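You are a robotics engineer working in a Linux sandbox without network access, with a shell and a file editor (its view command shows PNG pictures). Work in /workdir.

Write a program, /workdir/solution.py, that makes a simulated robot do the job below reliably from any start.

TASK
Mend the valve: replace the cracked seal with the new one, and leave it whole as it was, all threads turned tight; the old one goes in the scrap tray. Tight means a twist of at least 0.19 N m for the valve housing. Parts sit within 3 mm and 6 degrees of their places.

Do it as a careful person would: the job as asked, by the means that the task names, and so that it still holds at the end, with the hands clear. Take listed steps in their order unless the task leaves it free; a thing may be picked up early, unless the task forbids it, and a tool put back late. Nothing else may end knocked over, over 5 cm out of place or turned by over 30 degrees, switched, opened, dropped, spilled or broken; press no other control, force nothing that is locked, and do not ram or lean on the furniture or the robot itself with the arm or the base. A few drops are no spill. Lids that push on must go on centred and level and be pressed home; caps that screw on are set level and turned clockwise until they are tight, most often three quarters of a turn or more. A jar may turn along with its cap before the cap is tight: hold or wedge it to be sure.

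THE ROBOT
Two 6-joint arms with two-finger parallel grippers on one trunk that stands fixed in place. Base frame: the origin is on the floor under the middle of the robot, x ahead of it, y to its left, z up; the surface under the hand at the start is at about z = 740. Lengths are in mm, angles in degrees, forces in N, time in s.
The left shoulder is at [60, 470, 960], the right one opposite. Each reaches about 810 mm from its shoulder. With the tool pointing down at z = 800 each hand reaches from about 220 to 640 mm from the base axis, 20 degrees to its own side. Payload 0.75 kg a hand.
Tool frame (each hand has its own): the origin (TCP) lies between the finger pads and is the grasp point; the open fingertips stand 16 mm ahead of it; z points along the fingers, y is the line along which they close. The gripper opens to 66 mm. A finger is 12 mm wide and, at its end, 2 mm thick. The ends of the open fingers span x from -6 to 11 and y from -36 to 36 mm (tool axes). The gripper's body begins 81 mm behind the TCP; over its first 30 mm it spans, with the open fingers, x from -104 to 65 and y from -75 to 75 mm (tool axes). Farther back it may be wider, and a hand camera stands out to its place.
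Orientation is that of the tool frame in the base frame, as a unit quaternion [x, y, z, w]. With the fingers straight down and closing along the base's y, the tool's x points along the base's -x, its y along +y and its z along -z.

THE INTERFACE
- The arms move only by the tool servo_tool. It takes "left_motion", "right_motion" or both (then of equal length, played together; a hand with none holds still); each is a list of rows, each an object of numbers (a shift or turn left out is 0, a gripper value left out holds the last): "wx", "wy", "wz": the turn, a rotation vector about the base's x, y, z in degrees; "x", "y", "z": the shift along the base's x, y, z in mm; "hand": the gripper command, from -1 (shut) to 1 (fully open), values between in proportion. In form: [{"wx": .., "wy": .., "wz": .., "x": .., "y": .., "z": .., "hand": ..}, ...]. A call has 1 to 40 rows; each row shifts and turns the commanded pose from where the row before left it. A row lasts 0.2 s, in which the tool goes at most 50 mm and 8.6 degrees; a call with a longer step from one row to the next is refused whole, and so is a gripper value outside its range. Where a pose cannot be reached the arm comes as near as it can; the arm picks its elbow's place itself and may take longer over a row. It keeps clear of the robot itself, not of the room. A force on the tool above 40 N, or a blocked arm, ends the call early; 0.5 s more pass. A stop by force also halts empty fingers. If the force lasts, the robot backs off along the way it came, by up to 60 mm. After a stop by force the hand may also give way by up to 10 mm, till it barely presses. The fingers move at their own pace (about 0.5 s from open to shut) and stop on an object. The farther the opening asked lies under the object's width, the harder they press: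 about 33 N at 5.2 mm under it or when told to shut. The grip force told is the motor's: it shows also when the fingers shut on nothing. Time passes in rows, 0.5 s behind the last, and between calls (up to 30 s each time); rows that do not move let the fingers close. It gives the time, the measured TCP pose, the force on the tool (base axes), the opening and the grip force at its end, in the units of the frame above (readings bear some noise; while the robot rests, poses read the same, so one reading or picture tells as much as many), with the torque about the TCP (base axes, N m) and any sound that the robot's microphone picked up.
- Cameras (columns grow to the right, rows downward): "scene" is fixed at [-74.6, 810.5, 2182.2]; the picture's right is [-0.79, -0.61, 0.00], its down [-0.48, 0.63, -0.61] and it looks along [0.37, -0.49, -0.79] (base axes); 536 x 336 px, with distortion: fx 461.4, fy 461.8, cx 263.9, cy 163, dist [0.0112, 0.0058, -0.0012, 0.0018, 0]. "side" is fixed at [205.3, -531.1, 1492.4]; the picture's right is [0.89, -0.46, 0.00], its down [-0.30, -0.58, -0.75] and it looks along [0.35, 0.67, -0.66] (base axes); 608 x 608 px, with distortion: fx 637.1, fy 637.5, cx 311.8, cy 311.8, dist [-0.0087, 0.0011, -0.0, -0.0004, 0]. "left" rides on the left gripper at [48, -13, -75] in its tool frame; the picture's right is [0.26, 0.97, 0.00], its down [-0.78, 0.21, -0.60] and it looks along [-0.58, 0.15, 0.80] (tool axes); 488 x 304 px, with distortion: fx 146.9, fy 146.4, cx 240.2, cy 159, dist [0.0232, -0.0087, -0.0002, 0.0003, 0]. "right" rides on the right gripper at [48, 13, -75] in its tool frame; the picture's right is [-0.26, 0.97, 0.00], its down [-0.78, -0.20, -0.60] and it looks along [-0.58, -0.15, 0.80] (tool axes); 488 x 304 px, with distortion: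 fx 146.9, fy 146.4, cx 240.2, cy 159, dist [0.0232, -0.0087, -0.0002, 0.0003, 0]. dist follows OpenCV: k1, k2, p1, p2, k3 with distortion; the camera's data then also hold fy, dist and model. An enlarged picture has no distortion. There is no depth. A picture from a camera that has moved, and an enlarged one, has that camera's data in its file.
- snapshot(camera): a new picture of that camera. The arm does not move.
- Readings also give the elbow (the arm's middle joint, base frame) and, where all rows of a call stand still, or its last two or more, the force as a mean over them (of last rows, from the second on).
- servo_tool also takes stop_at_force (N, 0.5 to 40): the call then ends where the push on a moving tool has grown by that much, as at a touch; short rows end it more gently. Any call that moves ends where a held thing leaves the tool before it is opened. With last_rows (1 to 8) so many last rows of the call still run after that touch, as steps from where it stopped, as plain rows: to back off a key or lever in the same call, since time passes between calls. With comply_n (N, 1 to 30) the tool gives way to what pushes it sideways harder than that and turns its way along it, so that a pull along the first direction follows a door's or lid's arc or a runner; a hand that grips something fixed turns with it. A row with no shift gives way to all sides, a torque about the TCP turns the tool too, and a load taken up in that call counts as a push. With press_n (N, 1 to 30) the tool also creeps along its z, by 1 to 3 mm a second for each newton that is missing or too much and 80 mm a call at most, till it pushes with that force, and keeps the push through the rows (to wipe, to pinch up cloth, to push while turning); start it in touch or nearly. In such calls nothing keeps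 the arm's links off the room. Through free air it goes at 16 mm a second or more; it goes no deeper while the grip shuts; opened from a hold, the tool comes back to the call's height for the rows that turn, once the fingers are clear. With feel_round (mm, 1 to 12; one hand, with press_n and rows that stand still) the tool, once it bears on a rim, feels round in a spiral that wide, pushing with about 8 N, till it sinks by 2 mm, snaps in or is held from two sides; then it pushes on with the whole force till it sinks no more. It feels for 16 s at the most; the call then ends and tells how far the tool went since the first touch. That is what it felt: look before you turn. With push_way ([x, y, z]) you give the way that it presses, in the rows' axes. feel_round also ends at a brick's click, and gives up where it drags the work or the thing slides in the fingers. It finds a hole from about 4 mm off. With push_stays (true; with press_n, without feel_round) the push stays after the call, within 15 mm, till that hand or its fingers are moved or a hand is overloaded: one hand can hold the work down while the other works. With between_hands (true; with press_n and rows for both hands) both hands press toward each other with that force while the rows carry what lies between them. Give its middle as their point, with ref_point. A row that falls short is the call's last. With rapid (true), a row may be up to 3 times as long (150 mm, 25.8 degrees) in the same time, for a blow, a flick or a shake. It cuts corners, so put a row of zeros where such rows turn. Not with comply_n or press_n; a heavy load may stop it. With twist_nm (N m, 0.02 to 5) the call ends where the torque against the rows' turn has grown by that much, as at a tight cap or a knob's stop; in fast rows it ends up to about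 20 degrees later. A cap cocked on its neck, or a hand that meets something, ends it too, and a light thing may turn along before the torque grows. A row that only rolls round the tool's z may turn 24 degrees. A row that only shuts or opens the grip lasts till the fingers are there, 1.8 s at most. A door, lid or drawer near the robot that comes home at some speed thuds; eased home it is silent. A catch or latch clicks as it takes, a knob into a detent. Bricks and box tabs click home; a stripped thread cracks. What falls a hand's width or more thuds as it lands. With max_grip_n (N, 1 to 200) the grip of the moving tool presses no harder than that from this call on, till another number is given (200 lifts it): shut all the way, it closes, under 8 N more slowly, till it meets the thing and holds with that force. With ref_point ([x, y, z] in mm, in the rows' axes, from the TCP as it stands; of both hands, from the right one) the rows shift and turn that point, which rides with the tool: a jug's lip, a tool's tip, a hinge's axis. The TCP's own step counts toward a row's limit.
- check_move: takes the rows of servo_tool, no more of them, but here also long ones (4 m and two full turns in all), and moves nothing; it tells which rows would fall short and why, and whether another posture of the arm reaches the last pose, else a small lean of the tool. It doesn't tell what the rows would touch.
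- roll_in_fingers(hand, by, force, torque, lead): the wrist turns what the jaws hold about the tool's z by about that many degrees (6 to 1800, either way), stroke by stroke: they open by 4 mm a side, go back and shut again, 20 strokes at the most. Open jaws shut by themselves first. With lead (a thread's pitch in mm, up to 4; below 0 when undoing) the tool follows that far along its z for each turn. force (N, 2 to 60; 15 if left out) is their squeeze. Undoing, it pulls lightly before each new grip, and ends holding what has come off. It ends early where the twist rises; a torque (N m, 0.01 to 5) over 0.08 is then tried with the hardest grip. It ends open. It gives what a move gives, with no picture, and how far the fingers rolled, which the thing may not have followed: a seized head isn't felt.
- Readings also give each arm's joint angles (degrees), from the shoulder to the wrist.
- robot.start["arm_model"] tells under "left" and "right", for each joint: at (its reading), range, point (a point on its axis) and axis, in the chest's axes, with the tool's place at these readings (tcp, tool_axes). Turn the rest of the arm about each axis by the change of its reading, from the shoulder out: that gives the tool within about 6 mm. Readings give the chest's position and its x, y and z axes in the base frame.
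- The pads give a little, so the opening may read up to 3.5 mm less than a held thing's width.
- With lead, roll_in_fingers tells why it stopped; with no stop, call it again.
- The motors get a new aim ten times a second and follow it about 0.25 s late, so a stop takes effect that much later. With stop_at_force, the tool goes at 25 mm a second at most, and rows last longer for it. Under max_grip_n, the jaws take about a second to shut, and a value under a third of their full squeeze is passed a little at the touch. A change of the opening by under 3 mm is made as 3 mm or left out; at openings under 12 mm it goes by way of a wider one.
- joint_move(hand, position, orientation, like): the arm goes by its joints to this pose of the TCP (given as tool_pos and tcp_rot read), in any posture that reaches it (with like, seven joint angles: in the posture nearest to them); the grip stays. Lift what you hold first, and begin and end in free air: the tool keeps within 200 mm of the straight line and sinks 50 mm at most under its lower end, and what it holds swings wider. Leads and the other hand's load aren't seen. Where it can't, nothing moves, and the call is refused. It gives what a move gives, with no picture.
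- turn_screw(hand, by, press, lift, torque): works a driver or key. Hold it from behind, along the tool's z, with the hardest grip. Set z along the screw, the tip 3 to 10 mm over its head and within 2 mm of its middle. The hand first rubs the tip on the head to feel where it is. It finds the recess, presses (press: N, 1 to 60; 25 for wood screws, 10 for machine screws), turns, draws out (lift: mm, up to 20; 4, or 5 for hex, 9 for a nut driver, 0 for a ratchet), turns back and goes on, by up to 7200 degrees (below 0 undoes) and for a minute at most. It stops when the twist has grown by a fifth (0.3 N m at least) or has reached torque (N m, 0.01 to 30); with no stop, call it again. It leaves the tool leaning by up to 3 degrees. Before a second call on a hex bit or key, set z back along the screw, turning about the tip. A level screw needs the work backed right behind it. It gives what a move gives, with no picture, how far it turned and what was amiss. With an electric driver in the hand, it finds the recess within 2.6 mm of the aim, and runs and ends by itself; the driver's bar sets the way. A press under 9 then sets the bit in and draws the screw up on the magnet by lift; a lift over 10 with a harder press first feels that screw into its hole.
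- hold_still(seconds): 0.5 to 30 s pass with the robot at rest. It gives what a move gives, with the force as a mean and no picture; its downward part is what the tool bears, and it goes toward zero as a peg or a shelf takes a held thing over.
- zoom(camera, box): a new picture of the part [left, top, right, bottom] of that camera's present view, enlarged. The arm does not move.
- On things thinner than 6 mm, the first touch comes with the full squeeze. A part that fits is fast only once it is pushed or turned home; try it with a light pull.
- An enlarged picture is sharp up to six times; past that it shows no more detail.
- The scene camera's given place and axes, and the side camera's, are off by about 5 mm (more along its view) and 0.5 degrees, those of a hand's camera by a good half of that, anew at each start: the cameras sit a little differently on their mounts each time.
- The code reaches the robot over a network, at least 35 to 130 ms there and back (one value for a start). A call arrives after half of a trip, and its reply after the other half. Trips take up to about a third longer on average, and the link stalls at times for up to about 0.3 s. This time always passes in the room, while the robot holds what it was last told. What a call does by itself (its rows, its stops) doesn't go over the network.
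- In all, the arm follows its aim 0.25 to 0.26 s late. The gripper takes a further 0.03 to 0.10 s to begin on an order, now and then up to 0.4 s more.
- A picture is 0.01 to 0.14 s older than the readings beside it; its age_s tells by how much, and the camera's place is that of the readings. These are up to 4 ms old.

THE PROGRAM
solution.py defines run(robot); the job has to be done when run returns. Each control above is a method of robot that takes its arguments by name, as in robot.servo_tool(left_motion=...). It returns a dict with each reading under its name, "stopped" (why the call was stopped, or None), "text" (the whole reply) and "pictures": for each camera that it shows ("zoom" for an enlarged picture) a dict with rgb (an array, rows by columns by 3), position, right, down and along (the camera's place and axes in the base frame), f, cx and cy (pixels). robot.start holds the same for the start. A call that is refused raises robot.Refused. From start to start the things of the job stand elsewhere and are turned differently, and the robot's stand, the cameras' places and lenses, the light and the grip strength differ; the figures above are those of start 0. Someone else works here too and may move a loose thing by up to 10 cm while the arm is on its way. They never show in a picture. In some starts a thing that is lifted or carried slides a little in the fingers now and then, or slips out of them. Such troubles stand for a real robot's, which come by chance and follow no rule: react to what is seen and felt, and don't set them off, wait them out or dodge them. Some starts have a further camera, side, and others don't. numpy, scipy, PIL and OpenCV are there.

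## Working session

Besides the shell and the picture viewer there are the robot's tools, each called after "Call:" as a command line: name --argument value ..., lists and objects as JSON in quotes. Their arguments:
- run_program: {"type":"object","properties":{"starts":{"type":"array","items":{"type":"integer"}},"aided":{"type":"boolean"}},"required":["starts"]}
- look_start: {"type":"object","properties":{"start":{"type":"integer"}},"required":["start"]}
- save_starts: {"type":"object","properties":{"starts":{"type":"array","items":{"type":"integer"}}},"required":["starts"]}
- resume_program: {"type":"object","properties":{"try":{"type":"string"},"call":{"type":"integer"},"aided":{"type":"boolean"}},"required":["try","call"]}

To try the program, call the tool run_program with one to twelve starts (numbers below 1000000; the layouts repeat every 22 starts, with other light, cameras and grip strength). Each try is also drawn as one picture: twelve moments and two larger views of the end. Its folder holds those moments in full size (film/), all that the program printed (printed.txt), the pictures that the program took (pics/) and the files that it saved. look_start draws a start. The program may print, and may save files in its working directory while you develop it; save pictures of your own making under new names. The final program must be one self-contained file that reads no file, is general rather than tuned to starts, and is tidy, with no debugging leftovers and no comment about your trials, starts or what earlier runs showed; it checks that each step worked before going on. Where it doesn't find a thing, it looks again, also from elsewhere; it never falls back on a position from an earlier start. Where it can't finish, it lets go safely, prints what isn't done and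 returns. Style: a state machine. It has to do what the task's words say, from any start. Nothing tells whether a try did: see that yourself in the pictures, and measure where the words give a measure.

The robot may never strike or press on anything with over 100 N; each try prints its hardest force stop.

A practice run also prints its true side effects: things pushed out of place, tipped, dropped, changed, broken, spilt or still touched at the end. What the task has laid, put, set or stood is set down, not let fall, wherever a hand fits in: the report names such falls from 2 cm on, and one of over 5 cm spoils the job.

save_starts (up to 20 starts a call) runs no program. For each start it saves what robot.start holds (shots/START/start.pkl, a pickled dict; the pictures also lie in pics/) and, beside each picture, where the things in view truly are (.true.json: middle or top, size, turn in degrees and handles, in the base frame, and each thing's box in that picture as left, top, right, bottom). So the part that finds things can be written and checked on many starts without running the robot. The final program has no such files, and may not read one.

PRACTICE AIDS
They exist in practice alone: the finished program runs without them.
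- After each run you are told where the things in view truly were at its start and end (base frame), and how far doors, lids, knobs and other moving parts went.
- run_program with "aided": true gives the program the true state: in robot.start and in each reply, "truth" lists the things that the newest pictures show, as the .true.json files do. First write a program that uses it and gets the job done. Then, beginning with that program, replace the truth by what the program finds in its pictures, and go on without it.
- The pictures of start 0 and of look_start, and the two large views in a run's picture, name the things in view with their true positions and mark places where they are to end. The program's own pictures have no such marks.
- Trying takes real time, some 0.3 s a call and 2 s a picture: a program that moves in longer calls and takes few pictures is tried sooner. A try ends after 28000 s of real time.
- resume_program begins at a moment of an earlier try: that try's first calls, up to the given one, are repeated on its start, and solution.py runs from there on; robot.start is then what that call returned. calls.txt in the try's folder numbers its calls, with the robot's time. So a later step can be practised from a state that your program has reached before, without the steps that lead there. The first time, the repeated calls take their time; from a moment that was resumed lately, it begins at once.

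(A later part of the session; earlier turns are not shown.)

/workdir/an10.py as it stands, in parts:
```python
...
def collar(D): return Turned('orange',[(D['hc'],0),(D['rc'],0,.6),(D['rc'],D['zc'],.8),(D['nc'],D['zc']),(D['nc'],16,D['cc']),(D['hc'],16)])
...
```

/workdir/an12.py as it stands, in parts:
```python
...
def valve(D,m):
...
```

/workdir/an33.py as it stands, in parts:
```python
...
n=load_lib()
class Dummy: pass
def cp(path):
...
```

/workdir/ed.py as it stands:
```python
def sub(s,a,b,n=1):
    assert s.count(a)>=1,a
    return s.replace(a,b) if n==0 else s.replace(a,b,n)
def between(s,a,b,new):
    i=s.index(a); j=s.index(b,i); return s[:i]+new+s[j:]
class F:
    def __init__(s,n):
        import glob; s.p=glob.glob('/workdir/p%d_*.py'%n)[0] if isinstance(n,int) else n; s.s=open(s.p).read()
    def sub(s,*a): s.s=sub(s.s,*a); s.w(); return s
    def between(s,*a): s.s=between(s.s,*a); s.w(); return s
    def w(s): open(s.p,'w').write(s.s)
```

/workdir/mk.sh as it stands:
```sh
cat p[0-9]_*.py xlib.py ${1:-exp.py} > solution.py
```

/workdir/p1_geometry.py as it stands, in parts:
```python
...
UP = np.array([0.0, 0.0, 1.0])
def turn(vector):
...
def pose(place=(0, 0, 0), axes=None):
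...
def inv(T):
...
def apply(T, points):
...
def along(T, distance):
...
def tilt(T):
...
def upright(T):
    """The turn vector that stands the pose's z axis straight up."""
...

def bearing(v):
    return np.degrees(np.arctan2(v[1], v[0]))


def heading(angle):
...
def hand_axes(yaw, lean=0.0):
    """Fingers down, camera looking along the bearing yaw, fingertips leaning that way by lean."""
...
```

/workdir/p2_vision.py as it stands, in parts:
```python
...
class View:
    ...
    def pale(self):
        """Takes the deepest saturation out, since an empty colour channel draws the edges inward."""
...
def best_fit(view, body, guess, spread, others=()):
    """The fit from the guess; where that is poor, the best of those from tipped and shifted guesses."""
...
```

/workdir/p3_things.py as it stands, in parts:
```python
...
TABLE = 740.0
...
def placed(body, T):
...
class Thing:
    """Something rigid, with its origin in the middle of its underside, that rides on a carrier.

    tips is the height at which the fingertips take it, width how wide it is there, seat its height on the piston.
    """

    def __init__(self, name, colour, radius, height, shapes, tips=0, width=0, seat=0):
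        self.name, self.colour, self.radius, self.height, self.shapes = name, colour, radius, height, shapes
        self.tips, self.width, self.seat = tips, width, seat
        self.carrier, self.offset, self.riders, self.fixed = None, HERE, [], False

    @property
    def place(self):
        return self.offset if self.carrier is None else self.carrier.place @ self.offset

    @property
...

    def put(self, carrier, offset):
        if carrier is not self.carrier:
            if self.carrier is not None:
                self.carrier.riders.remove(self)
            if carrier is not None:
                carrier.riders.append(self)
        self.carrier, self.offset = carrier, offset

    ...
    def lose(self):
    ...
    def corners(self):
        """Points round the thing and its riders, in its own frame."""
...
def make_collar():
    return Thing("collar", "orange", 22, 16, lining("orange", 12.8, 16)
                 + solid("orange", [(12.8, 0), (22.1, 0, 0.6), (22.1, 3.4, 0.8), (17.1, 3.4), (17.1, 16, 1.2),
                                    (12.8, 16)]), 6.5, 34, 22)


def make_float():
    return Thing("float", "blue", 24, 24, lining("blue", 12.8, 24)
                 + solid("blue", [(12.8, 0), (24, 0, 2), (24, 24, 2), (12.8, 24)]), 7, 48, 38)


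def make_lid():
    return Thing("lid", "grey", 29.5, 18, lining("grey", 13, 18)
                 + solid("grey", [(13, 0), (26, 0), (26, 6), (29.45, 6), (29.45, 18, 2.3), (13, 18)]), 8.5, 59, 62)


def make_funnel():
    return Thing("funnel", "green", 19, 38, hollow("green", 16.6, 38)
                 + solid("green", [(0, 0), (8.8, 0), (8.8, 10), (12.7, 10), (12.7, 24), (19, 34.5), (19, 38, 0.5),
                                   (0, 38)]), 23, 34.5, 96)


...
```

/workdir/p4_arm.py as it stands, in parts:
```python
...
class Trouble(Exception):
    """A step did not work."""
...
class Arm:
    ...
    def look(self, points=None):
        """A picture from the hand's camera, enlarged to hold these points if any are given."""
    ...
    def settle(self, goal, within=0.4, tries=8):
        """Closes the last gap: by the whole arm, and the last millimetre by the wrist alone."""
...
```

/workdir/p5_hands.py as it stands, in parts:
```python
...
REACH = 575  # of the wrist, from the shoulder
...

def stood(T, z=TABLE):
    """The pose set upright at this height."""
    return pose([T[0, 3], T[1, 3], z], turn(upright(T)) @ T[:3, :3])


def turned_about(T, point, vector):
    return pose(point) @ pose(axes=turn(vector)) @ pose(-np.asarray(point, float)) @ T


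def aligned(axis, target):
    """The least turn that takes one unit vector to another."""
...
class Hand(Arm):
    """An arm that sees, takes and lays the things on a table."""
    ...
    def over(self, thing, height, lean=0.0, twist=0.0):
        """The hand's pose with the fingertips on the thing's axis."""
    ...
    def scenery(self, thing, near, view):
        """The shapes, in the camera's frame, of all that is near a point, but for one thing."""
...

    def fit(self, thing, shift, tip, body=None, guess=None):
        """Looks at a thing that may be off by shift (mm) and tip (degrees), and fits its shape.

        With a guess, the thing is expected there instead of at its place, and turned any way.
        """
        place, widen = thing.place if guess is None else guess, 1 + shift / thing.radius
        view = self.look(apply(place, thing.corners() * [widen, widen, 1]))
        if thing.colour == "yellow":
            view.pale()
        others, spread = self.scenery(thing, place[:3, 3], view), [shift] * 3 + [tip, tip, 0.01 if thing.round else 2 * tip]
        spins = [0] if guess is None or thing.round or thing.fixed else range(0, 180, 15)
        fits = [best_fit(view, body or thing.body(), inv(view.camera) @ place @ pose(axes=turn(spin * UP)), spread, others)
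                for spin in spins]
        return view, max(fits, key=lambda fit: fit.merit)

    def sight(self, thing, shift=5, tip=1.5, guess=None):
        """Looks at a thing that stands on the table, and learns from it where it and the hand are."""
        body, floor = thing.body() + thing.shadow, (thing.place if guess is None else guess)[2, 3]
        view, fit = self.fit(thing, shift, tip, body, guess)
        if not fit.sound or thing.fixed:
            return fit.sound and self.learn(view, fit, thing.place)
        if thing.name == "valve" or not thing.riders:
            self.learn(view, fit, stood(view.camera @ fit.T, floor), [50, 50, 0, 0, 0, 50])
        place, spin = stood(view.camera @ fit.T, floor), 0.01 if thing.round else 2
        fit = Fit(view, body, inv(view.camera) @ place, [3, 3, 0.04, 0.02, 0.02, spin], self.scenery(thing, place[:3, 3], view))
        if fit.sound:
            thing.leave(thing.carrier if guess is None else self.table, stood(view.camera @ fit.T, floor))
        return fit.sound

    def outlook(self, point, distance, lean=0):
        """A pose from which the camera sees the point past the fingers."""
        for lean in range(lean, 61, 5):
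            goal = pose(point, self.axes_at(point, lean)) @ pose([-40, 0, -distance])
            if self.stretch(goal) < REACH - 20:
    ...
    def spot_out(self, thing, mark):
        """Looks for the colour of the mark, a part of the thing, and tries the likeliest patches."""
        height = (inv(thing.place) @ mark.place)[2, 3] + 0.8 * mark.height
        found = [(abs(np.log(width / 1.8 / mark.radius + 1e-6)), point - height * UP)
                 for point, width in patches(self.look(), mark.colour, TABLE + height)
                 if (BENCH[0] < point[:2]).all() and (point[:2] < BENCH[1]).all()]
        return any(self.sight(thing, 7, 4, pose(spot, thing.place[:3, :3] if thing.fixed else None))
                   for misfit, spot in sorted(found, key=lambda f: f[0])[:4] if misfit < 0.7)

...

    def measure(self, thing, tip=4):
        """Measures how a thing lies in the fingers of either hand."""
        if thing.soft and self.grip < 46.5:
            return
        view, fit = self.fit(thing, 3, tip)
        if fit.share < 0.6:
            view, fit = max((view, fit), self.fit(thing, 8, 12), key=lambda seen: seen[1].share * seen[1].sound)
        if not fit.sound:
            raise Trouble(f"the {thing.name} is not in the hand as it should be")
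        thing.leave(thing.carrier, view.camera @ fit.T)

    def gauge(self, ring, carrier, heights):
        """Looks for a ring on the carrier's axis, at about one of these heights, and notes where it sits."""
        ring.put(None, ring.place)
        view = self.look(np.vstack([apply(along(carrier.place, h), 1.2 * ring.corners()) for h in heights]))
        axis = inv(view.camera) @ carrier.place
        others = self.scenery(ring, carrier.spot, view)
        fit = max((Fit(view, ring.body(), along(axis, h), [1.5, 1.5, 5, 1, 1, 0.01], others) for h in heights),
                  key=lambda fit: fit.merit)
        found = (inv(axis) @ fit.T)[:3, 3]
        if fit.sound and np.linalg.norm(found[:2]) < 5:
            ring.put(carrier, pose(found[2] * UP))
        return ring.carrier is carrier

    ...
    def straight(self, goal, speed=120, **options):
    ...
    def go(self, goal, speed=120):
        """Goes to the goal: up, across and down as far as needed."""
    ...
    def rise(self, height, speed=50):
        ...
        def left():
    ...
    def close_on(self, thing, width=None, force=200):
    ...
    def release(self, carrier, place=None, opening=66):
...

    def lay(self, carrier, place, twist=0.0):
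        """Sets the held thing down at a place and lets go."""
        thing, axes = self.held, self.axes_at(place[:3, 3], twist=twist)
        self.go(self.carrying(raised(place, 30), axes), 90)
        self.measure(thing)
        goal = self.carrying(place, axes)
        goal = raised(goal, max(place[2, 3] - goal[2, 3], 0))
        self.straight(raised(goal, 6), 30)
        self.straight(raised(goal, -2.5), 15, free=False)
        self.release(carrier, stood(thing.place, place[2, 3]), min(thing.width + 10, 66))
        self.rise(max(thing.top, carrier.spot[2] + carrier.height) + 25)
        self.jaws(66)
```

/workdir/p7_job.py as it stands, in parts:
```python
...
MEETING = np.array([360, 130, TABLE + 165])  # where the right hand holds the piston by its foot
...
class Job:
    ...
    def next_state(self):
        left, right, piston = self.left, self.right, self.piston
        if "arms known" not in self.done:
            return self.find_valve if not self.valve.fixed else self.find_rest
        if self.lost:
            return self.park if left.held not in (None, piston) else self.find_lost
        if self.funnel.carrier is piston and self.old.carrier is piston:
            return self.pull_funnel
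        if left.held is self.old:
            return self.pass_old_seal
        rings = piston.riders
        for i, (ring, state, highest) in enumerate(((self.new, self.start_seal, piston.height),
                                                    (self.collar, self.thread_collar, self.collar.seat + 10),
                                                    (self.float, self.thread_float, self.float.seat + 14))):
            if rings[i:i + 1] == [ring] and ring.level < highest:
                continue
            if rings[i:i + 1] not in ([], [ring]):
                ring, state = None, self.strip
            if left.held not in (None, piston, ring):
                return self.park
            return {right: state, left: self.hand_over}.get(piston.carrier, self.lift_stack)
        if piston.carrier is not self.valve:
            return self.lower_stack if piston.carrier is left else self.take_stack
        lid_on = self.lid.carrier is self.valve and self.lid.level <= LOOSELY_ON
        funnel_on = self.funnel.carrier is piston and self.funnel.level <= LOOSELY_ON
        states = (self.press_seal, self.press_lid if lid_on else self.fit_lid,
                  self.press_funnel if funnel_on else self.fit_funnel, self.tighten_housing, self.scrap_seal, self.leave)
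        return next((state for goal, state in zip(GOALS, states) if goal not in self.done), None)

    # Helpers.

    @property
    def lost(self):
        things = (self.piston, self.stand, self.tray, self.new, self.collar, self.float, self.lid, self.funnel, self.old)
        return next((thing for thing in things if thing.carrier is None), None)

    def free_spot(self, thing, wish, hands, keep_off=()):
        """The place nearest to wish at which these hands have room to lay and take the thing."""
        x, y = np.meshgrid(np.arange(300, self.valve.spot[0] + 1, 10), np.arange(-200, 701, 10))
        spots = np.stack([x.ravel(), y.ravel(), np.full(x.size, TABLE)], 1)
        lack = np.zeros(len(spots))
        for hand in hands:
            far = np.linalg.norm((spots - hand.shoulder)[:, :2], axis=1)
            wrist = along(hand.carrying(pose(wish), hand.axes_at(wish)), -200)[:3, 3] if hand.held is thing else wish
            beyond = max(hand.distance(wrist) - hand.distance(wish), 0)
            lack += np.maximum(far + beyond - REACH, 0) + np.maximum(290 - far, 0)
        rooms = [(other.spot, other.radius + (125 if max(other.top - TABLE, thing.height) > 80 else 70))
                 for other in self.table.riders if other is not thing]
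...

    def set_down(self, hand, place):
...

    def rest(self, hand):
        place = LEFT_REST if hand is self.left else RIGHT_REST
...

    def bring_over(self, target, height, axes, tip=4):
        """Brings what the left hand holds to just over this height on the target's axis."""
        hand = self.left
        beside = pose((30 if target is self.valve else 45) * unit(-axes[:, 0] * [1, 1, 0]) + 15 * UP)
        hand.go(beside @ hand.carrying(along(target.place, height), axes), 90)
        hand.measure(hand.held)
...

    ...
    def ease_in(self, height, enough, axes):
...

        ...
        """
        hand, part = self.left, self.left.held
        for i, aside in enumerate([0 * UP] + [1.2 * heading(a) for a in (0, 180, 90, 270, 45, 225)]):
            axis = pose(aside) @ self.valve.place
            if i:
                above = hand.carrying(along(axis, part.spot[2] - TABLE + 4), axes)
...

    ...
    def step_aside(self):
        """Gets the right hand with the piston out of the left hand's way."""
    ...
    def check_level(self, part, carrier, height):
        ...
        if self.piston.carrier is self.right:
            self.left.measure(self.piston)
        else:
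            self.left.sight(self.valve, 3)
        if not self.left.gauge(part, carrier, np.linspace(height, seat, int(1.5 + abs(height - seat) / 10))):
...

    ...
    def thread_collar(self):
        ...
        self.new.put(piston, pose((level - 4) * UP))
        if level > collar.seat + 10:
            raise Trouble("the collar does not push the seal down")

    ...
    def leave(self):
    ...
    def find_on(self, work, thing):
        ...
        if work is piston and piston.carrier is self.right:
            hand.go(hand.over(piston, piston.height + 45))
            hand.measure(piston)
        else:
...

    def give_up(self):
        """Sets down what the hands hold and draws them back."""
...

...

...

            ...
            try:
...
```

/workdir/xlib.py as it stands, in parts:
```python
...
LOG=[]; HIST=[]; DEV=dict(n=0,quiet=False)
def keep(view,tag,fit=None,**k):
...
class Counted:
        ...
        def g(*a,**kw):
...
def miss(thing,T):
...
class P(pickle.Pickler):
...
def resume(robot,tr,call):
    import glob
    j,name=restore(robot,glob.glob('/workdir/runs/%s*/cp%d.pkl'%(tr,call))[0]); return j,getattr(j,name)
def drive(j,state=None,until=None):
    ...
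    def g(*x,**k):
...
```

```bash
cd /workdir && sed -i 's/^class Dummy: pass/class Dummy: pass\nclass Refused(Exception): pass/' an33.py && python3 an33.py | sort -k2,2 -s | cut -c3-
```

```text
_start52 _float 0.76 ez -0.7 | 0.92 n113 ez -0.5 top 0.1 tilt 0.4 | 0.92 n114 ez -0.5 top 0.1 tilt 0.4
_start53 _float 0.79 ez  0.4 | 0.91 n116 ez  0.2 top 0.1 tilt 0.8 | 0.91 n116 ez  0.2 top 0.1 tilt 0.8
_start54 _float 0.75 ez  0.1 | 0.90 n112 ez -0.1 top 0.1 tilt 0.7 | 0.90 n112 ez -0.1 top 0.1 tilt 0.7
_start56 _float 0.79 ez  -0. | 0.98 n125 ez -0.0 top 0.0 tilt 0.8 | 0.98 n125 ez -0.0 top 0.0 tilt 0.9
_start57 _float 0.77 ez  0.5 | 0.79 n 99 ez  0.3 top 0.1 tilt 0.8 | 0.79 n 99 ez  0.3 top 0.1 tilt 0.8
_start58 _float 0.79 ez -0.8 | 0.85 n104 ez -0.6 top 0.1 tilt 0.3 | 0.85 n104 ez -0.6 top 0.1 tilt 0.3
_start59 _float 0.75 ez -0.5 | 0.97 n121 ez -0.3 top 0.1 tilt 0.9 | 0.97 n121 ez -0.3 top 0.1 tilt 0.9
_start60 _float 0.80 ez -0.6 | 0.98 n125 ez -0.8 top 0.1 tilt 0.5 | 0.98 n125 ez -0.8 top 0.1 tilt 0.5
_start61 _float 0.63 ez   0. | 0.90 n111 ez -0.1 top 0.0 tilt 0.4 | 0.90 n111 ez -0.1 top 0.0 tilt 0.4
_start62 _float 0.67 ez  -0. | 0.92 n110 ez -0.1 top 0.0 tilt 0.4 | 0.93 n111 ez -0.1 top 0.0 tilt 0.4
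_start63 _float 0.66 ez  0.2 | 0.71 n 87 ez -0.1 top 0.1 tilt 0.5 | 0.71 n 87 ez -0.1 top 0.1 tilt 0.5
_start33 _float 0.66 ez -0.4 | 0.89 n107 ez -0.5 top 0.0 tilt 0.1 | 0.88 n106 ez -0.5 top 0.0 tilt 0.1
_start40 _float 0.83 ez   0. | 1.00 n124 ez -0.2 top 0.1 tilt 0.4 | 1.00 n124 ez -0.2 top 0.1 tilt 0.4
_start41 _float 0.85 ez -0.3 | 0.78 n101 ez -0.3 top 0.0 tilt 0.6 | 0.78 n101 ez -0.3 top 0.0 tilt 0.6
_start42 _float 0.83 ez -0.8 | 0.92 n112 ez -0.7 top 0.0 tilt 0.5 | 0.92 n112 ez -0.7 top 0.0 tilt 0.5
_start43 _float 0.66 ez  0.2 | 0.93 n115 ez  0.1 top 0.0 tilt 0.2 | 0.93 n115 ez  0.1 top 0.0 tilt 0.2
_start44 _float 0.62 ez -0.4 | 0.79 n 95 ez -0.1 top 0.1 tilt 0.3 | 0.79 n 95 ez -0.1 top 0.1 tilt 0.3
_start45 _float 0.77 ez  0.1 | 0.95 n116 ez -0.2 top 0.1 tilt 0.4 | 0.95 n116 ez -0.2 top 0.1 tilt 0.4
_start52 collar 0.89 ez -0.2 | 0.95 n121 ez -0.3 top 0.1 tilt 0.8 | 0.96 n122 ez -0.3 top 0.1 tilt 0.7
_start53 collar 0.87 ez -0.7 | 0.92 n120 ez -0.2 top 0.3 tilt 1.1 | 0.92 n120 ez -0.2 top 0.3 tilt 1.1
_start54 collar 0.90 ez -0.2 | 0.93 n120 ez -0.2 top 0.0 tilt 0.4 | 0.93 n121 ez -0.2 top 0.0 tilt 0.4
_start55 collar 0.64 ez  6.4 | 0.88 n 86 ez -0.1 top 1.6 tilt 1.3 | 0.88 n 86 ez -0.1 top 1.6 tilt 1.3
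_start56 collar 0.90 ez -0.2 | 0.98 n129 ez  0.1 top 0.2 tilt 0.8 | 0.98 n129 ez  0.1 top 0.2 tilt 0.8
_start57 collar 0.88 ez -0.8 | 0.82 n107 ez -0.6 top 0.1 tilt 0.6 | 0.82 n107 ez -0.5 top 0.1 tilt 0.6
_start58 collar 0.98 ez -0.2 | 0.87 n117 ez  0.1 top 0.1 tilt 0.3 | 0.87 n117 ez  0.1 top 0.1 tilt 0.3
_start59 collar 0.71 ez  -0. | 0.98 n132 ez  0.2 top 0.1 tilt 0.3 | 0.98 n131 ez  0.2 top 0.1 tilt 0.3
_start60 collar 0.92 ez -0.2 | 0.98 n131 ez -0.3 top 0.0 tilt 0.5 | 0.98 n131 ez -0.3 top 0.0 tilt 0.5
_start61 collar 0.74 ez  0.1 | 0.93 n122 ez  0.0 top 0.0 tilt 0.4 | 0.93 n122 ez  0.0 top 0.0 tilt 0.4
_start62 collar 0.78 ez  -0. | 0.86 n113 ez -0.0 top 0.0 tilt 0.5 | 0.88 n114 ez -0.0 top 0.0 tilt 0.5
_start63 collar 0.88 ez  0.8 | 0.74 n100 ez  0.4 top 0.2 tilt 0.3 | 0.74 n100 ez  0.4 top 0.2 tilt 0.3
_start33 collar 0.67 ez  0.4 | 0.98 n 92 ez  0.4 top 0.0 tilt 0.2 | 0.98 n 91 ez  0.4 top 0.0 tilt 0.1
_start40 collar 0.90 ez -0.6 | 0.95 n123 ez  0.0 top 0.3 tilt 0.7 | 0.95 n123 ez  0.0 top 0.3 tilt 0.7
_start41 collar 0.90 ez -0.5 | 0.78 n105 ez -0.4 top 0.0 tilt 0.5 | 0.78 n105 ez -0.4 top 0.0 tilt 0.5
_start42 collar 0.80 ez  0.1 | 0.88 n120 ez  0.2 top 0.0 tilt 0.4 | 0.88 n120 ez  0.2 top 0.0 tilt 0.4
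_start43 collar 0.92 ez   0. | 0.99 n132 ez  0.3 top 0.2 tilt 0.1 | 0.99 n132 ez  0.3 top 0.2 tilt 0.1
_start44 collar 0.91 ez  0.5 | 0.84 n107 ez  0.4 top 0.0 tilt 0.3 | 0.84 n107 ez  0.4 top 0.0 tilt 0.2
_start45 collar 0.86 ez  0.1 | 0.85 n117 ez  0.1 top 0.0 tilt 0.6 | 0.85 n116 ez  0.1 top 0.0 tilt 0.6
_start52 strip 0.95 ez  0.7 | 0.96 n132 ez  0.7 top 0.0 tilt 0.3 | 0.96 n132 ez  0.7 top 0.0 tilt 0.3
_start53 strip 0.91 ez  1.1 | 0.96 n131 ez  1.1 top 0.0 tilt 0.4 | 0.96 n131 ez  1.1 top 0.0 tilt 0.4
_start54 strip 0.85 ez -0.5 | 0.92 n123 ez -0.4 top 0.0 tilt 0.7 | 0.92 n123 ez -0.4 top 0.0 tilt 0.7
_start55 strip 0.82 ez -0.1 | 0.78 n106 ez -0.1 top 0.0 tilt 0.5 | 0.77 n105 ez -0.2 top 0.0 tilt 0.5
_start56 strip 0.88 ez  0.1 | 0.98 n128 ez -0.1 top 0.1 tilt 0.5 | 0.98 n130 ez -0.1 top 0.1 tilt 0.5
_start57 strip 0.83 ez -0.1 | 0.84 n114 ez -0.2 top 0.1 tilt 0.5 | 0.85 n115 ez -0.2 top 0.1 tilt 0.5
_start58 strip 0.94 ez -0.7 | 0.88 n115 ez -0.7 top 0.0 tilt 0.5 | 0.88 n115 ez -0.7 top 0.0 tilt 0.5
_start59 strip 0.97 ez   0. | 0.98 n134 ez -0.2 top 0.1 tilt 0.6 | 0.98 n134 ez -0.2 top 0.1 tilt 0.6
_start60 strip 0.97 ez  -1. | 0.98 n131 ez -0.9 top 0.0 tilt 0.7 | 0.98 n131 ez -0.9 top 0.0 tilt 0.7
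_start61 strip 0.84 ez  0.1 | 0.92 n125 ez  0.4 top 0.1 tilt 0.5 | 0.92 n125 ez  0.4 top 0.1 tilt 0.5
_start62 strip 0.83 ez  0.1 | 0.86 n112 ez  0.2 top 0.0 tilt 0.8 | 0.86 n112 ez  0.2 top 0.0 tilt 0.8
_start63 strip 0.80 ez  0.5 | 0.70 n 95 ez  0.2 top 0.1 tilt 0.2 | 0.70 n 95 ez  0.3 top 0.1 tilt 0.2
_start33 strip 0.86 ez  0.7 | 0.88 n115 ez  1.0 top 0.1 tilt 0.6 | 0.88 n115 ez  1.0 top 0.1 tilt 0.6
_start40 strip 0.83 ez  0.3 | 0.86 n115 ez -0.0 top 0.1 tilt 0.4 | 0.86 n115 ez -0.0 top 0.1 tilt 0.4
_start41 strip 0.91 ez -0.1 | 0.78 n103 ez -0.0 top 0.0 tilt 0.5 | 0.78 n103 ez -0.1 top 0.0 tilt 0.5
_start42 strip 0.94 ez -0.4 | 0.98 n123 ez -0.5 top 0.0 tilt 0.6 | 0.98 n123 ez -0.5 top 0.0 tilt 0.6
_start43 strip 0.93 ez  0.1 | 0.98 n133 ez  0.2 top 0.0 tilt 0.4 | 0.98 n133 ez  0.2 top 0.0 tilt 0.4
_start44 strip 0.82 ez  0.4 | 0.89 n122 ez  0.1 top 0.1 tilt 0.5 | 0.89 n122 ez  0.1 top 0.1 tilt 0.5
_start45 strip 0.93 ez  -0. | 0.95 n127 ez  0.0 top 0.0 tilt 0.7 | 0.95 n127 ez  0.0 top 0.0 tilt 0.7
```

```bash
cd /workdir && mkdir -p old/v086 && cp p*.py old/v086/ && python3 - <<'E'
from ed import *
f=F(3)
f.sub('''    tips is the height at which the fingertips take it, width how wide it is there, seat its height on the piston.
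    """

    def __init__(self, name, colour, radius, height, shapes, tips=0, width=0, seat=0):''','''    tips is the height at which the fingertips take it, width how wide it is there, seat its height on the piston.
    falls lists the other ways in which it can lie: the tilt, and the height and width of the band to take it by.
    """

    def __init__(self, name, colour, radius, height, shapes, tips=0, width=0, seat=0, falls=()):''')
f.sub('self.tips, self.width, self.seat = tips, width, seat','self.tips, self.width, self.seat, self.falls = tips, width, seat, falls')
f.sub('''    def put(self, carrier, offset):''','''    def lying(self, spot, tip, way):
        """Its pose on the table with its middle over the spot, tipped so far toward this bearing."""
        axes = turn(tip * heading(way + 90))
        lowest = (self.shapes[-1][0].a @ [-np.sin(np.radians(tip)), np.cos(np.radians(tip))]).min()
        return pose([*(spot - axes[:, 2] * self.height / 2)[:2], TABLE - lowest], axes)

    def put(self, carrier, offset):''')
f.sub('''                                    (12.8, 16)]), 6.5, 34, 22)''','''                                    (12.8, 16)]), 6.5, 34, 22, [(112, 2, 44), (180, 2, 44)])''')
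f.sub('''(12.8, 24)]), 7, 48, 38)''','''(12.8, 24)]), 7, 48, 38, [(90, 12, 48)])''')
f.sub('''(29.45, 18, 2.3), (13, 18)]), 8.5, 59, 62)''','''(29.45, 18, 2.3), (13, 18)]), 8.5, 59, 62,
                 [(90, 11, 59), (180, 11, 59)])''')
f.sub('''(0, 38)]), 23, 34.5, 96)''','''(0, 38)]), 23, 34.5, 96, [(76, 35, 37), (180, 17, 25.4)])''')

f=F(5)
f.between('    def fit(self, thing, shift, tip','    def sight(','''    def fit(self, thing, shift, tip, body=None, guess=None):
        """Looks at a thing that may be off by shift (mm) and tip (degrees), and fits its shape, or this body.

        With a guess, the thing is expected there instead of at its place, and turned any way.
        """
        place, widen = thing.place if guess is None else guess, 1 + shift / thing.radius
        view = self.look(apply(place, thing.corners() * [widen, widen, 1]))
        if thing.colour == "yellow":
            view.pale()
        others, spread = self.scenery(thing, place[:3, 3], view), [shift] * 3 + [tip, tip, 0.01 if thing.round else 2 * tip]
        if body is thing.shapes:
            others += placed(thing.body()[len(body):], inv(view.camera) @ place)
        spins = [0] if guess is None or thing.round or thing.fixed else range(0, 180, 15)
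        fits = [best_fit(view, body or thing.body(), inv(view.camera) @ place @ pose(axes=turn(spin * UP)), spread, others)
                for spin in spins]
        return view, max(fits, key=lambda fit: fit.merit)

    def sight_fallen(self, thing, spot):
        """Tells whether a thing lies near the spot on its side or upside down, rather than upright."""
        view = self.look(apply(pose(spot), 1.7 * thing.corners()))
        others, fits = self.scenery(thing, spot, view), []
        for tip, *_ in [(0,), *thing.falls]:
            body, spread = thing.body() + ([] if tip else thing.shadow), 10 if tip % 180 else 3
            for way in range(0, 360, 30 if tip % 180 else 360):
                guess = inv(view.camera) @ thing.lying(spot, tip, way)
                fits.append(best_fit(view, body, guess, [8, 8, 8, spread, spread, 0.01], others))
        fit = max(fits[1:], key=lambda fit: fit.share * fit.sound)
        fallen = fit.sound and fit.share > max(fits[0].share + 0.05, 0.5)
        if fallen:
            thing.leave(self.table, view.camera @ fit.T)
        return fallen

''')
f.sub('''        return any(self.sight(thing, 7, 4, pose(spot, thing.place[:3, :3] if thing.fixed else None))
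''','''        return any(thing.falls and self.sight_fallen(thing, spot)
                   or self.sight(thing, 7, 4, pose(spot, thing.place[:3, :3] if thing.fixed else None))
''')
f.between('    def measure(self','    def gauge(','''    def measure(self, thing, tip=4, bare=False):
        """Measures how a thing lies on its carrier; if bare, without trusting the places of what rides on it."""
        if thing.soft and self.grip < 46.5:
            return
        body = thing.shapes if bare else None
        view, fit = self.fit(thing, 3, tip, body)
        if fit.share < 0.6:
            view, fit = max((view, fit), self.fit(thing, 8, 12, body), key=lambda seen: seen[1].share * seen[1].sound)
        if fit.sound:
            thing.leave(thing.carrier, view.camera @ fit.T)
        elif thing.riders and not bare:
            self.measure(thing, 1, True)
        else:
            raise Trouble(f"the {thing.name} does not lie as it should")

''')
f.sub('''    def lay(self, carrier, place, twist=0.0):''','''    def pick_fallen(self, thing, yaw, lean):
        """Takes a thing up that lies on its side or upside down, with the fingers across it."""
        _, band, width = min(thing.falls, key=lambda fall: abs(fall[0] - tilt(thing.place)))

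        def before(distance):
            axis = thing.place[:3, 2]
            across = (bearing(axis) - yaw + 90) % 180 - 90 if axis[2] > -0.8 else 0
            grip = along(pose(apply(thing.place, band * UP), hand_axes(yaw + across, lean)), 6)
            lack = max(TABLE + 5 * abs(np.sin(np.radians(lean))) - grip[2, 3], 0)
            return along(grip, -distance - lack / np.cos(np.radians(lean)))

        for distance in (65, 40):
            self.go(before(distance), 70)
            self.measure(thing, 8)
        self.straight(before(14), 30)
        self.settle(before(14), 0.6)
        self.straight(before(0), 15, free=False)
        self.close_on(thing, width)
        thing.leave(self, thing.place)
        self.rise(self.place[2, 3] + 25, 30)

    def lay(self, carrier, place, twist=0.0):''')
f.sub('self.release(carrier, stood(thing.place, place[2, 3]), min(thing.width + 10, 66))','self.release(carrier, resting(thing.place, place), min(2 * thing.radius + 10, 66))')
f.between('def stood(','def turned_about','''def resting(T, like):
    """The pose T, brought to the height and the tilt of another."""
    axis = np.linalg.norm(like[:2, 2]) * heading(bearing(T[:3, 2])) + like[2, 2] * UP
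    return pose([*T[:2, 3], like[2, 3]], aligned(T[:3, 2], axis) @ T[:3, :3])


''')
f.sub('''        body, floor = thing.body() + thing.shadow, (thing.place if guess is None else guess)[2, 3]''','''        body, like = thing.body() + thing.shadow, pose((thing.place if guess is None else guess)[:3, 3])''')
f.s=f.s.replace('stood(view.camera @ fit.T, floor)','resting(view.camera @ fit.T, like)'); f.w()

f=F(7)
f.sub('''            return self.park if left.held not in (None, piston) else self.find_lost
''','''            return self.park if left.held not in (None, piston) else self.find_lost
        if self.fallen:
            return self.stand_up
''')
f.sub('''    def free_spot(self''','''    @property
    def fallen(self):
        return next((thing for thing in self.table.riders if tilt(thing.place) > 45), None)

    def free_spot(self''')
f.sub('self.collar.seat + 10),','self.collar.seat + 20),').sub('self.float.seat + 14))','self.float.seat + 24))').sub('if level > collar.seat + 10:','if level >= collar.seat + 20:')
f.sub('''        hand, part = self.left, self.left.held
        hand.release(carrier, along(carrier.place, height))''','''        hand, part = self.left, self.left.held
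        if carrier is self.piston and height > carrier.height - 6:
            raise Trouble(f"the {part.name} does not go on the tube")
        hand.release(carrier, along(carrier.place, height))''')
f.sub('''            self.left.measure(self.piston)
        else:
            self.left.sight(self.valve, 3)''','''            self.left.measure(self.piston, bare=True)
        else:
            self.left.sight(self.valve, 3)''')
f.sub('''            hand.go(hand.over(piston, piston.height + 45))
            hand.measure(piston)''','''            hand.go(hand.over(piston, piston.height + 45))
            hand.measure(piston, bare=True)''')
f.sub('''    def give_up(self):''','''    def stand_up(self):
        """Lays a fallen part where there is room, and there tips it up by a quarter turn at most."""
        hand, part = self.left, self.fallen
        tip = min((fall[0] for fall in part.falls), key=lambda tip: abs(tip - tilt(part.place)))
        ahead, swing = bearing(part.spot - hand.shoulder), min(tip, 90)
        way = bearing(part.place[:3, 2]) if tip < 180 else ahead + 90
        twist = (way - ahead + 90) % 180 - 90
        away, side = np.cos(np.radians(way - ahead - twist)) > 0, np.copysign(90, twist)
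        self.step_aside()
        try:
            hand.pick_fallen(part, ahead + twist, 0)
            rooms = [(other.spot, other.radius + 160) for other in self.table.riders]
            spot = self.free_spot(part, self.parking, [hand], rooms, (340, 440))[:3, 3]
            yaw = bearing(spot - hand.shoulder) + side
            way = yaw if away else yaw + 180
            hand.lay(self.table, part.lying(spot, tip, way), side)
            hand.pick_fallen(part, yaw, swing * (-4 if away else 5) / 9)
            hand.lay(self.table, part.lying(part.spot, tip - swing, way), side)
        finally:
            part.lose()

    def give_up(self):''')
f.sub('''        hand = self.left
        wish = hand.shoulder + 380 * heading(bearing(self.valve.spot - hand.shoulder) + 35)
        self.set_down(hand, self.free_spot(hand.held, wish, [hand], [(MEETING, 180)]))''','''        hand = self.left
        self.set_down(hand, self.free_spot(hand.held, self.parking, [hand], [(MEETING, 180)]))''')
f.sub('''    def rest(self, hand):''','''    @property
    def parking(self):
        """Where the left hand would like to lay the parts."""
        return self.left.shoulder + 380 * heading(bearing(self.valve.spot - self.left.shoulder) + 35)

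    def rest(self, hand):''')
f.sub('def free_spot(self, thing, wish, hands, keep_off=()):','def free_spot(self, thing, wish, hands, keep_off=(), span=(290, REACH)):')
f.sub('lack += np.maximum(far + beyond - REACH, 0) + np.maximum(290 - far, 0)','lack += np.maximum(far + beyond - span[1], 0) + np.maximum(span[0] - far, 0)')
E
grep -n "stood\|upright(" p*.py; grep -n "def free_spot" -A18 p7_job.py
```

```text
p1_geometry.py:66:def upright(T):
76:    def free_spot(self, thing, wish, hands, keep_off=(), span=(290, REACH)):
77-        """The place nearest to wish at which these hands have room to lay and take the thing."""
78-        x, y = np.meshgrid(np.arange(300, self.valve.spot[0] + 1, 10), np.arange(-200, 701, 10))
79-        spots = np.stack([x.ravel(), y.ravel(), np.full(x.size, TABLE)], 1)
80-        lack = np.zeros(len(spots))
81-        for hand in hands:
82-            far = np.linalg.norm((spots - hand.shoulder)[:, :2], axis=1)
83-            wrist = along(hand.carrying(pose(wish), hand.axes_at(wish)), -200)[:3, 3] if hand.held is thing else wish
84-            beyond = max(hand.distance(wrist) - hand.distance(wish), 0)
85-            lack += np.maximum(far + beyond - span[1], 0) + np.maximum(span[0] - far, 0)
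86-        rooms = [(other.spot, other.radius + (125 if max(other.top - TABLE, thing.height) > 80 else 70))
87-                 for other in self.table.riders if other is not thing]
88-        for point, room in rooms + list(keep_off):
89-            lack += np.maximum(room - np.linalg.norm((spots - point)[:, :2], axis=1), 0)
90-        return pose(spots[np.argmin(20 * lack + np.linalg.norm((spots - wish)[:, :2], axis=1))])
91-
92-    def set_down(self, hand, place):
93-        thing = hand.held
94-        hand.lay(self.table, place)
```

```bash
cd /workdir && python3 - <<'E'
from ed import *
f=F(7)
f.between('''        self.step_aside()
        try:
            hand.pick_fallen''','''        finally:''','''        rooms = [(other.spot, other.radius + 160) for other in self.table.riders if other is not part]
        spot = self.free_spot(part, self.parking, [hand], rooms, (340, 440))[:3, 3]
        yaw = bearing(spot - hand.shoulder) + side
        way = yaw if away else yaw + 180
        self.step_aside()
        try:
            hand.pick_fallen(part, ahead + twist, 0)
            hand.lay(self.table, part.lying(spot, tip, way), side)
            hand.pick_fallen(part, yaw, swing * (-4 if away else 5) / 9)
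            hand.lay(self.table, part.lying(spot, tip - swing, way), side)
''')
f=F(1)
f.between('def upright(T):','def bearing(v)','')
x=F('xlib.py')
x.sub("; return j,getattr(j,name)","""
    for t,m in ((j.lid,make_lid),(j.collar,make_collar),(j.float,make_float),(j.funnel,make_funnel)): t.falls=m().falls
    for t in (j.old,j.new,j.piston,j.stand,j.tray,j.valve,j.housing): t.falls=()
    return j,getattr(j,name)""")
x.s+='''_fallen=Hand.sight_fallen
def logged_fallen(self,thing,spot):
    global best_fit
    b=best_fit; got=[]
    def bf(view,*a): f=b(view,*a); got.append((view,f)); return f
    best_fit=bf
    try: r=_fallen(self,thing,spot)
    finally: best_fit=b
    v,f=max(got,key=lambda g:g[1].share*g[1].sound); keep(v,'%s %s fallen %.2f'%(self.side[0],thing.name,f.share),f,T=f.T,n=DEV['n'],spot=spot)
    print('   #%d fallen'%(len(LOG)-1),thing.name,r,' '.join('%d'%(100*f.share*f.sound) for v,f in got),miss(thing,v.camera@f.T)); return r
Hand.sight_fallen=logged_fallen
'''; x.w()
E
grep -n "yaw_of" p*.py; cat > exp.py <<'E'
def test(robot):
    j,s=resume(robot,'086_start59',491)
    drive(j,s,'tighten_housing')
E
sh mk.sh
```

```text
p1_geometry.py:79:def yaw_of(T):
```

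Call:
resume_program --try "086_start59" --call 491 --aided true

```text
start 59: the program ran to its end; ended at 1189 s after 114 calls; force stops 0; side effects: none; picture: runs/087_start59/film.png
truly, at the start (base frame, mm): valve piston middle [570.0, 310.0, 822.0], turned -90.0 degrees; new seal middle [603.0, 35.0, 762.0], turned -88.0 degrees; valve housing middle [570.0, 310.0, 804.0], turned -90.0 degrees; housing lid middle [570.0, 310.0, 845.0], turned -90.0 degrees; overflow funnel middle [570.0, 310.0, 884.0], turned -90.0 degrees; scrap top [570.0, -180.0, 744.0], turned -90.0 degrees; seal stand middle [603.0, 35.0, 753.0], turned -88.0 degrees
truly, at the end (base frame, mm): valve piston middle [571.0, 310.0, 822.0], turned -95.0 degrees; new seal middle [571.0, 311.0, 789.0], turned -109.0 degrees; backing collar middle [570.0, 310.0, 799.0], turned -115.0 degrees; valve housing middle [570.0, 310.0, 804.0], turned -90.0 degrees; housing lid middle [570.0, 310.0, 845.0], turned -113.0 degrees; overflow funnel middle [571.0, 310.0, 884.0], turned 17.0 degrees; cracked seal middle [313.0, 0.0, 742.0], turned -168.0 degrees; scrap top [570.0, -180.0, 744.0], turned -90.0 degrees; leaflet middle [855.0, 244.0, 873.0], turned -90.0 degrees; seal stand middle [603.0, 35.0, 753.0], turned -88.0 degrees; scrap tray middle [570.0, -180.0, 752.0], turned -90.0 degrees
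TROUBLE fit_funnel call 494 the funnel is not where it was ['put_on_tube', 'fetch', 'pick']
== tighten_housing call 605 t 1189.1
END ok
```

```bash
cd /workdir && ls && wc -l p[0-9]_*.py p8_run.txt xlib.py exp.py && cat exp.py && cat mk.sh
```

```text
an1.py
an10.py
an11.py
an12.py
an13.py
an14.py
an15.py
an16.py
an17.py
an18.py
an19.py
an2.py
an20.py
an21.py
an22.py
an23.py
an24.py
an25.py
an26.py
an3.py
an30.py
an31.py
an32.py
an33.py
an4.py
an5.py
an6.py
an7.py
an8.py
an9.py
ba.py
cmp.py
dev.py
e1.py
e2.py
e3.py
e4.py
ed.py
exp.py
hs.py
items3.pkl
items4.pkl
kin.py
mk.sh
old
p1_geometry.py
p2_vision.py
p3_things.py
p4_arm.py
p5_hands.py
p7_job.py
p8_run.txt
pics
runs
shots
show_starts.py
showlog.py
sm.py
solution.py
start0
vis.py
xlib.py
   82 p1_geometry.py
  316 p2_vision.py
  180 p3_things.py
  321 p4_arm.py
  319 p5_hands.py
  584 p7_job.py
   19 p8_run.txt
  117 xlib.py
    3 exp.py
 1941 total
def test(robot):
    j,s=resume(robot,'086_start59',491)
    drive(j,s,'tighten_housing')
cat p[0-9]_*.py xlib.py ${1:-exp.py} > solution.py
```

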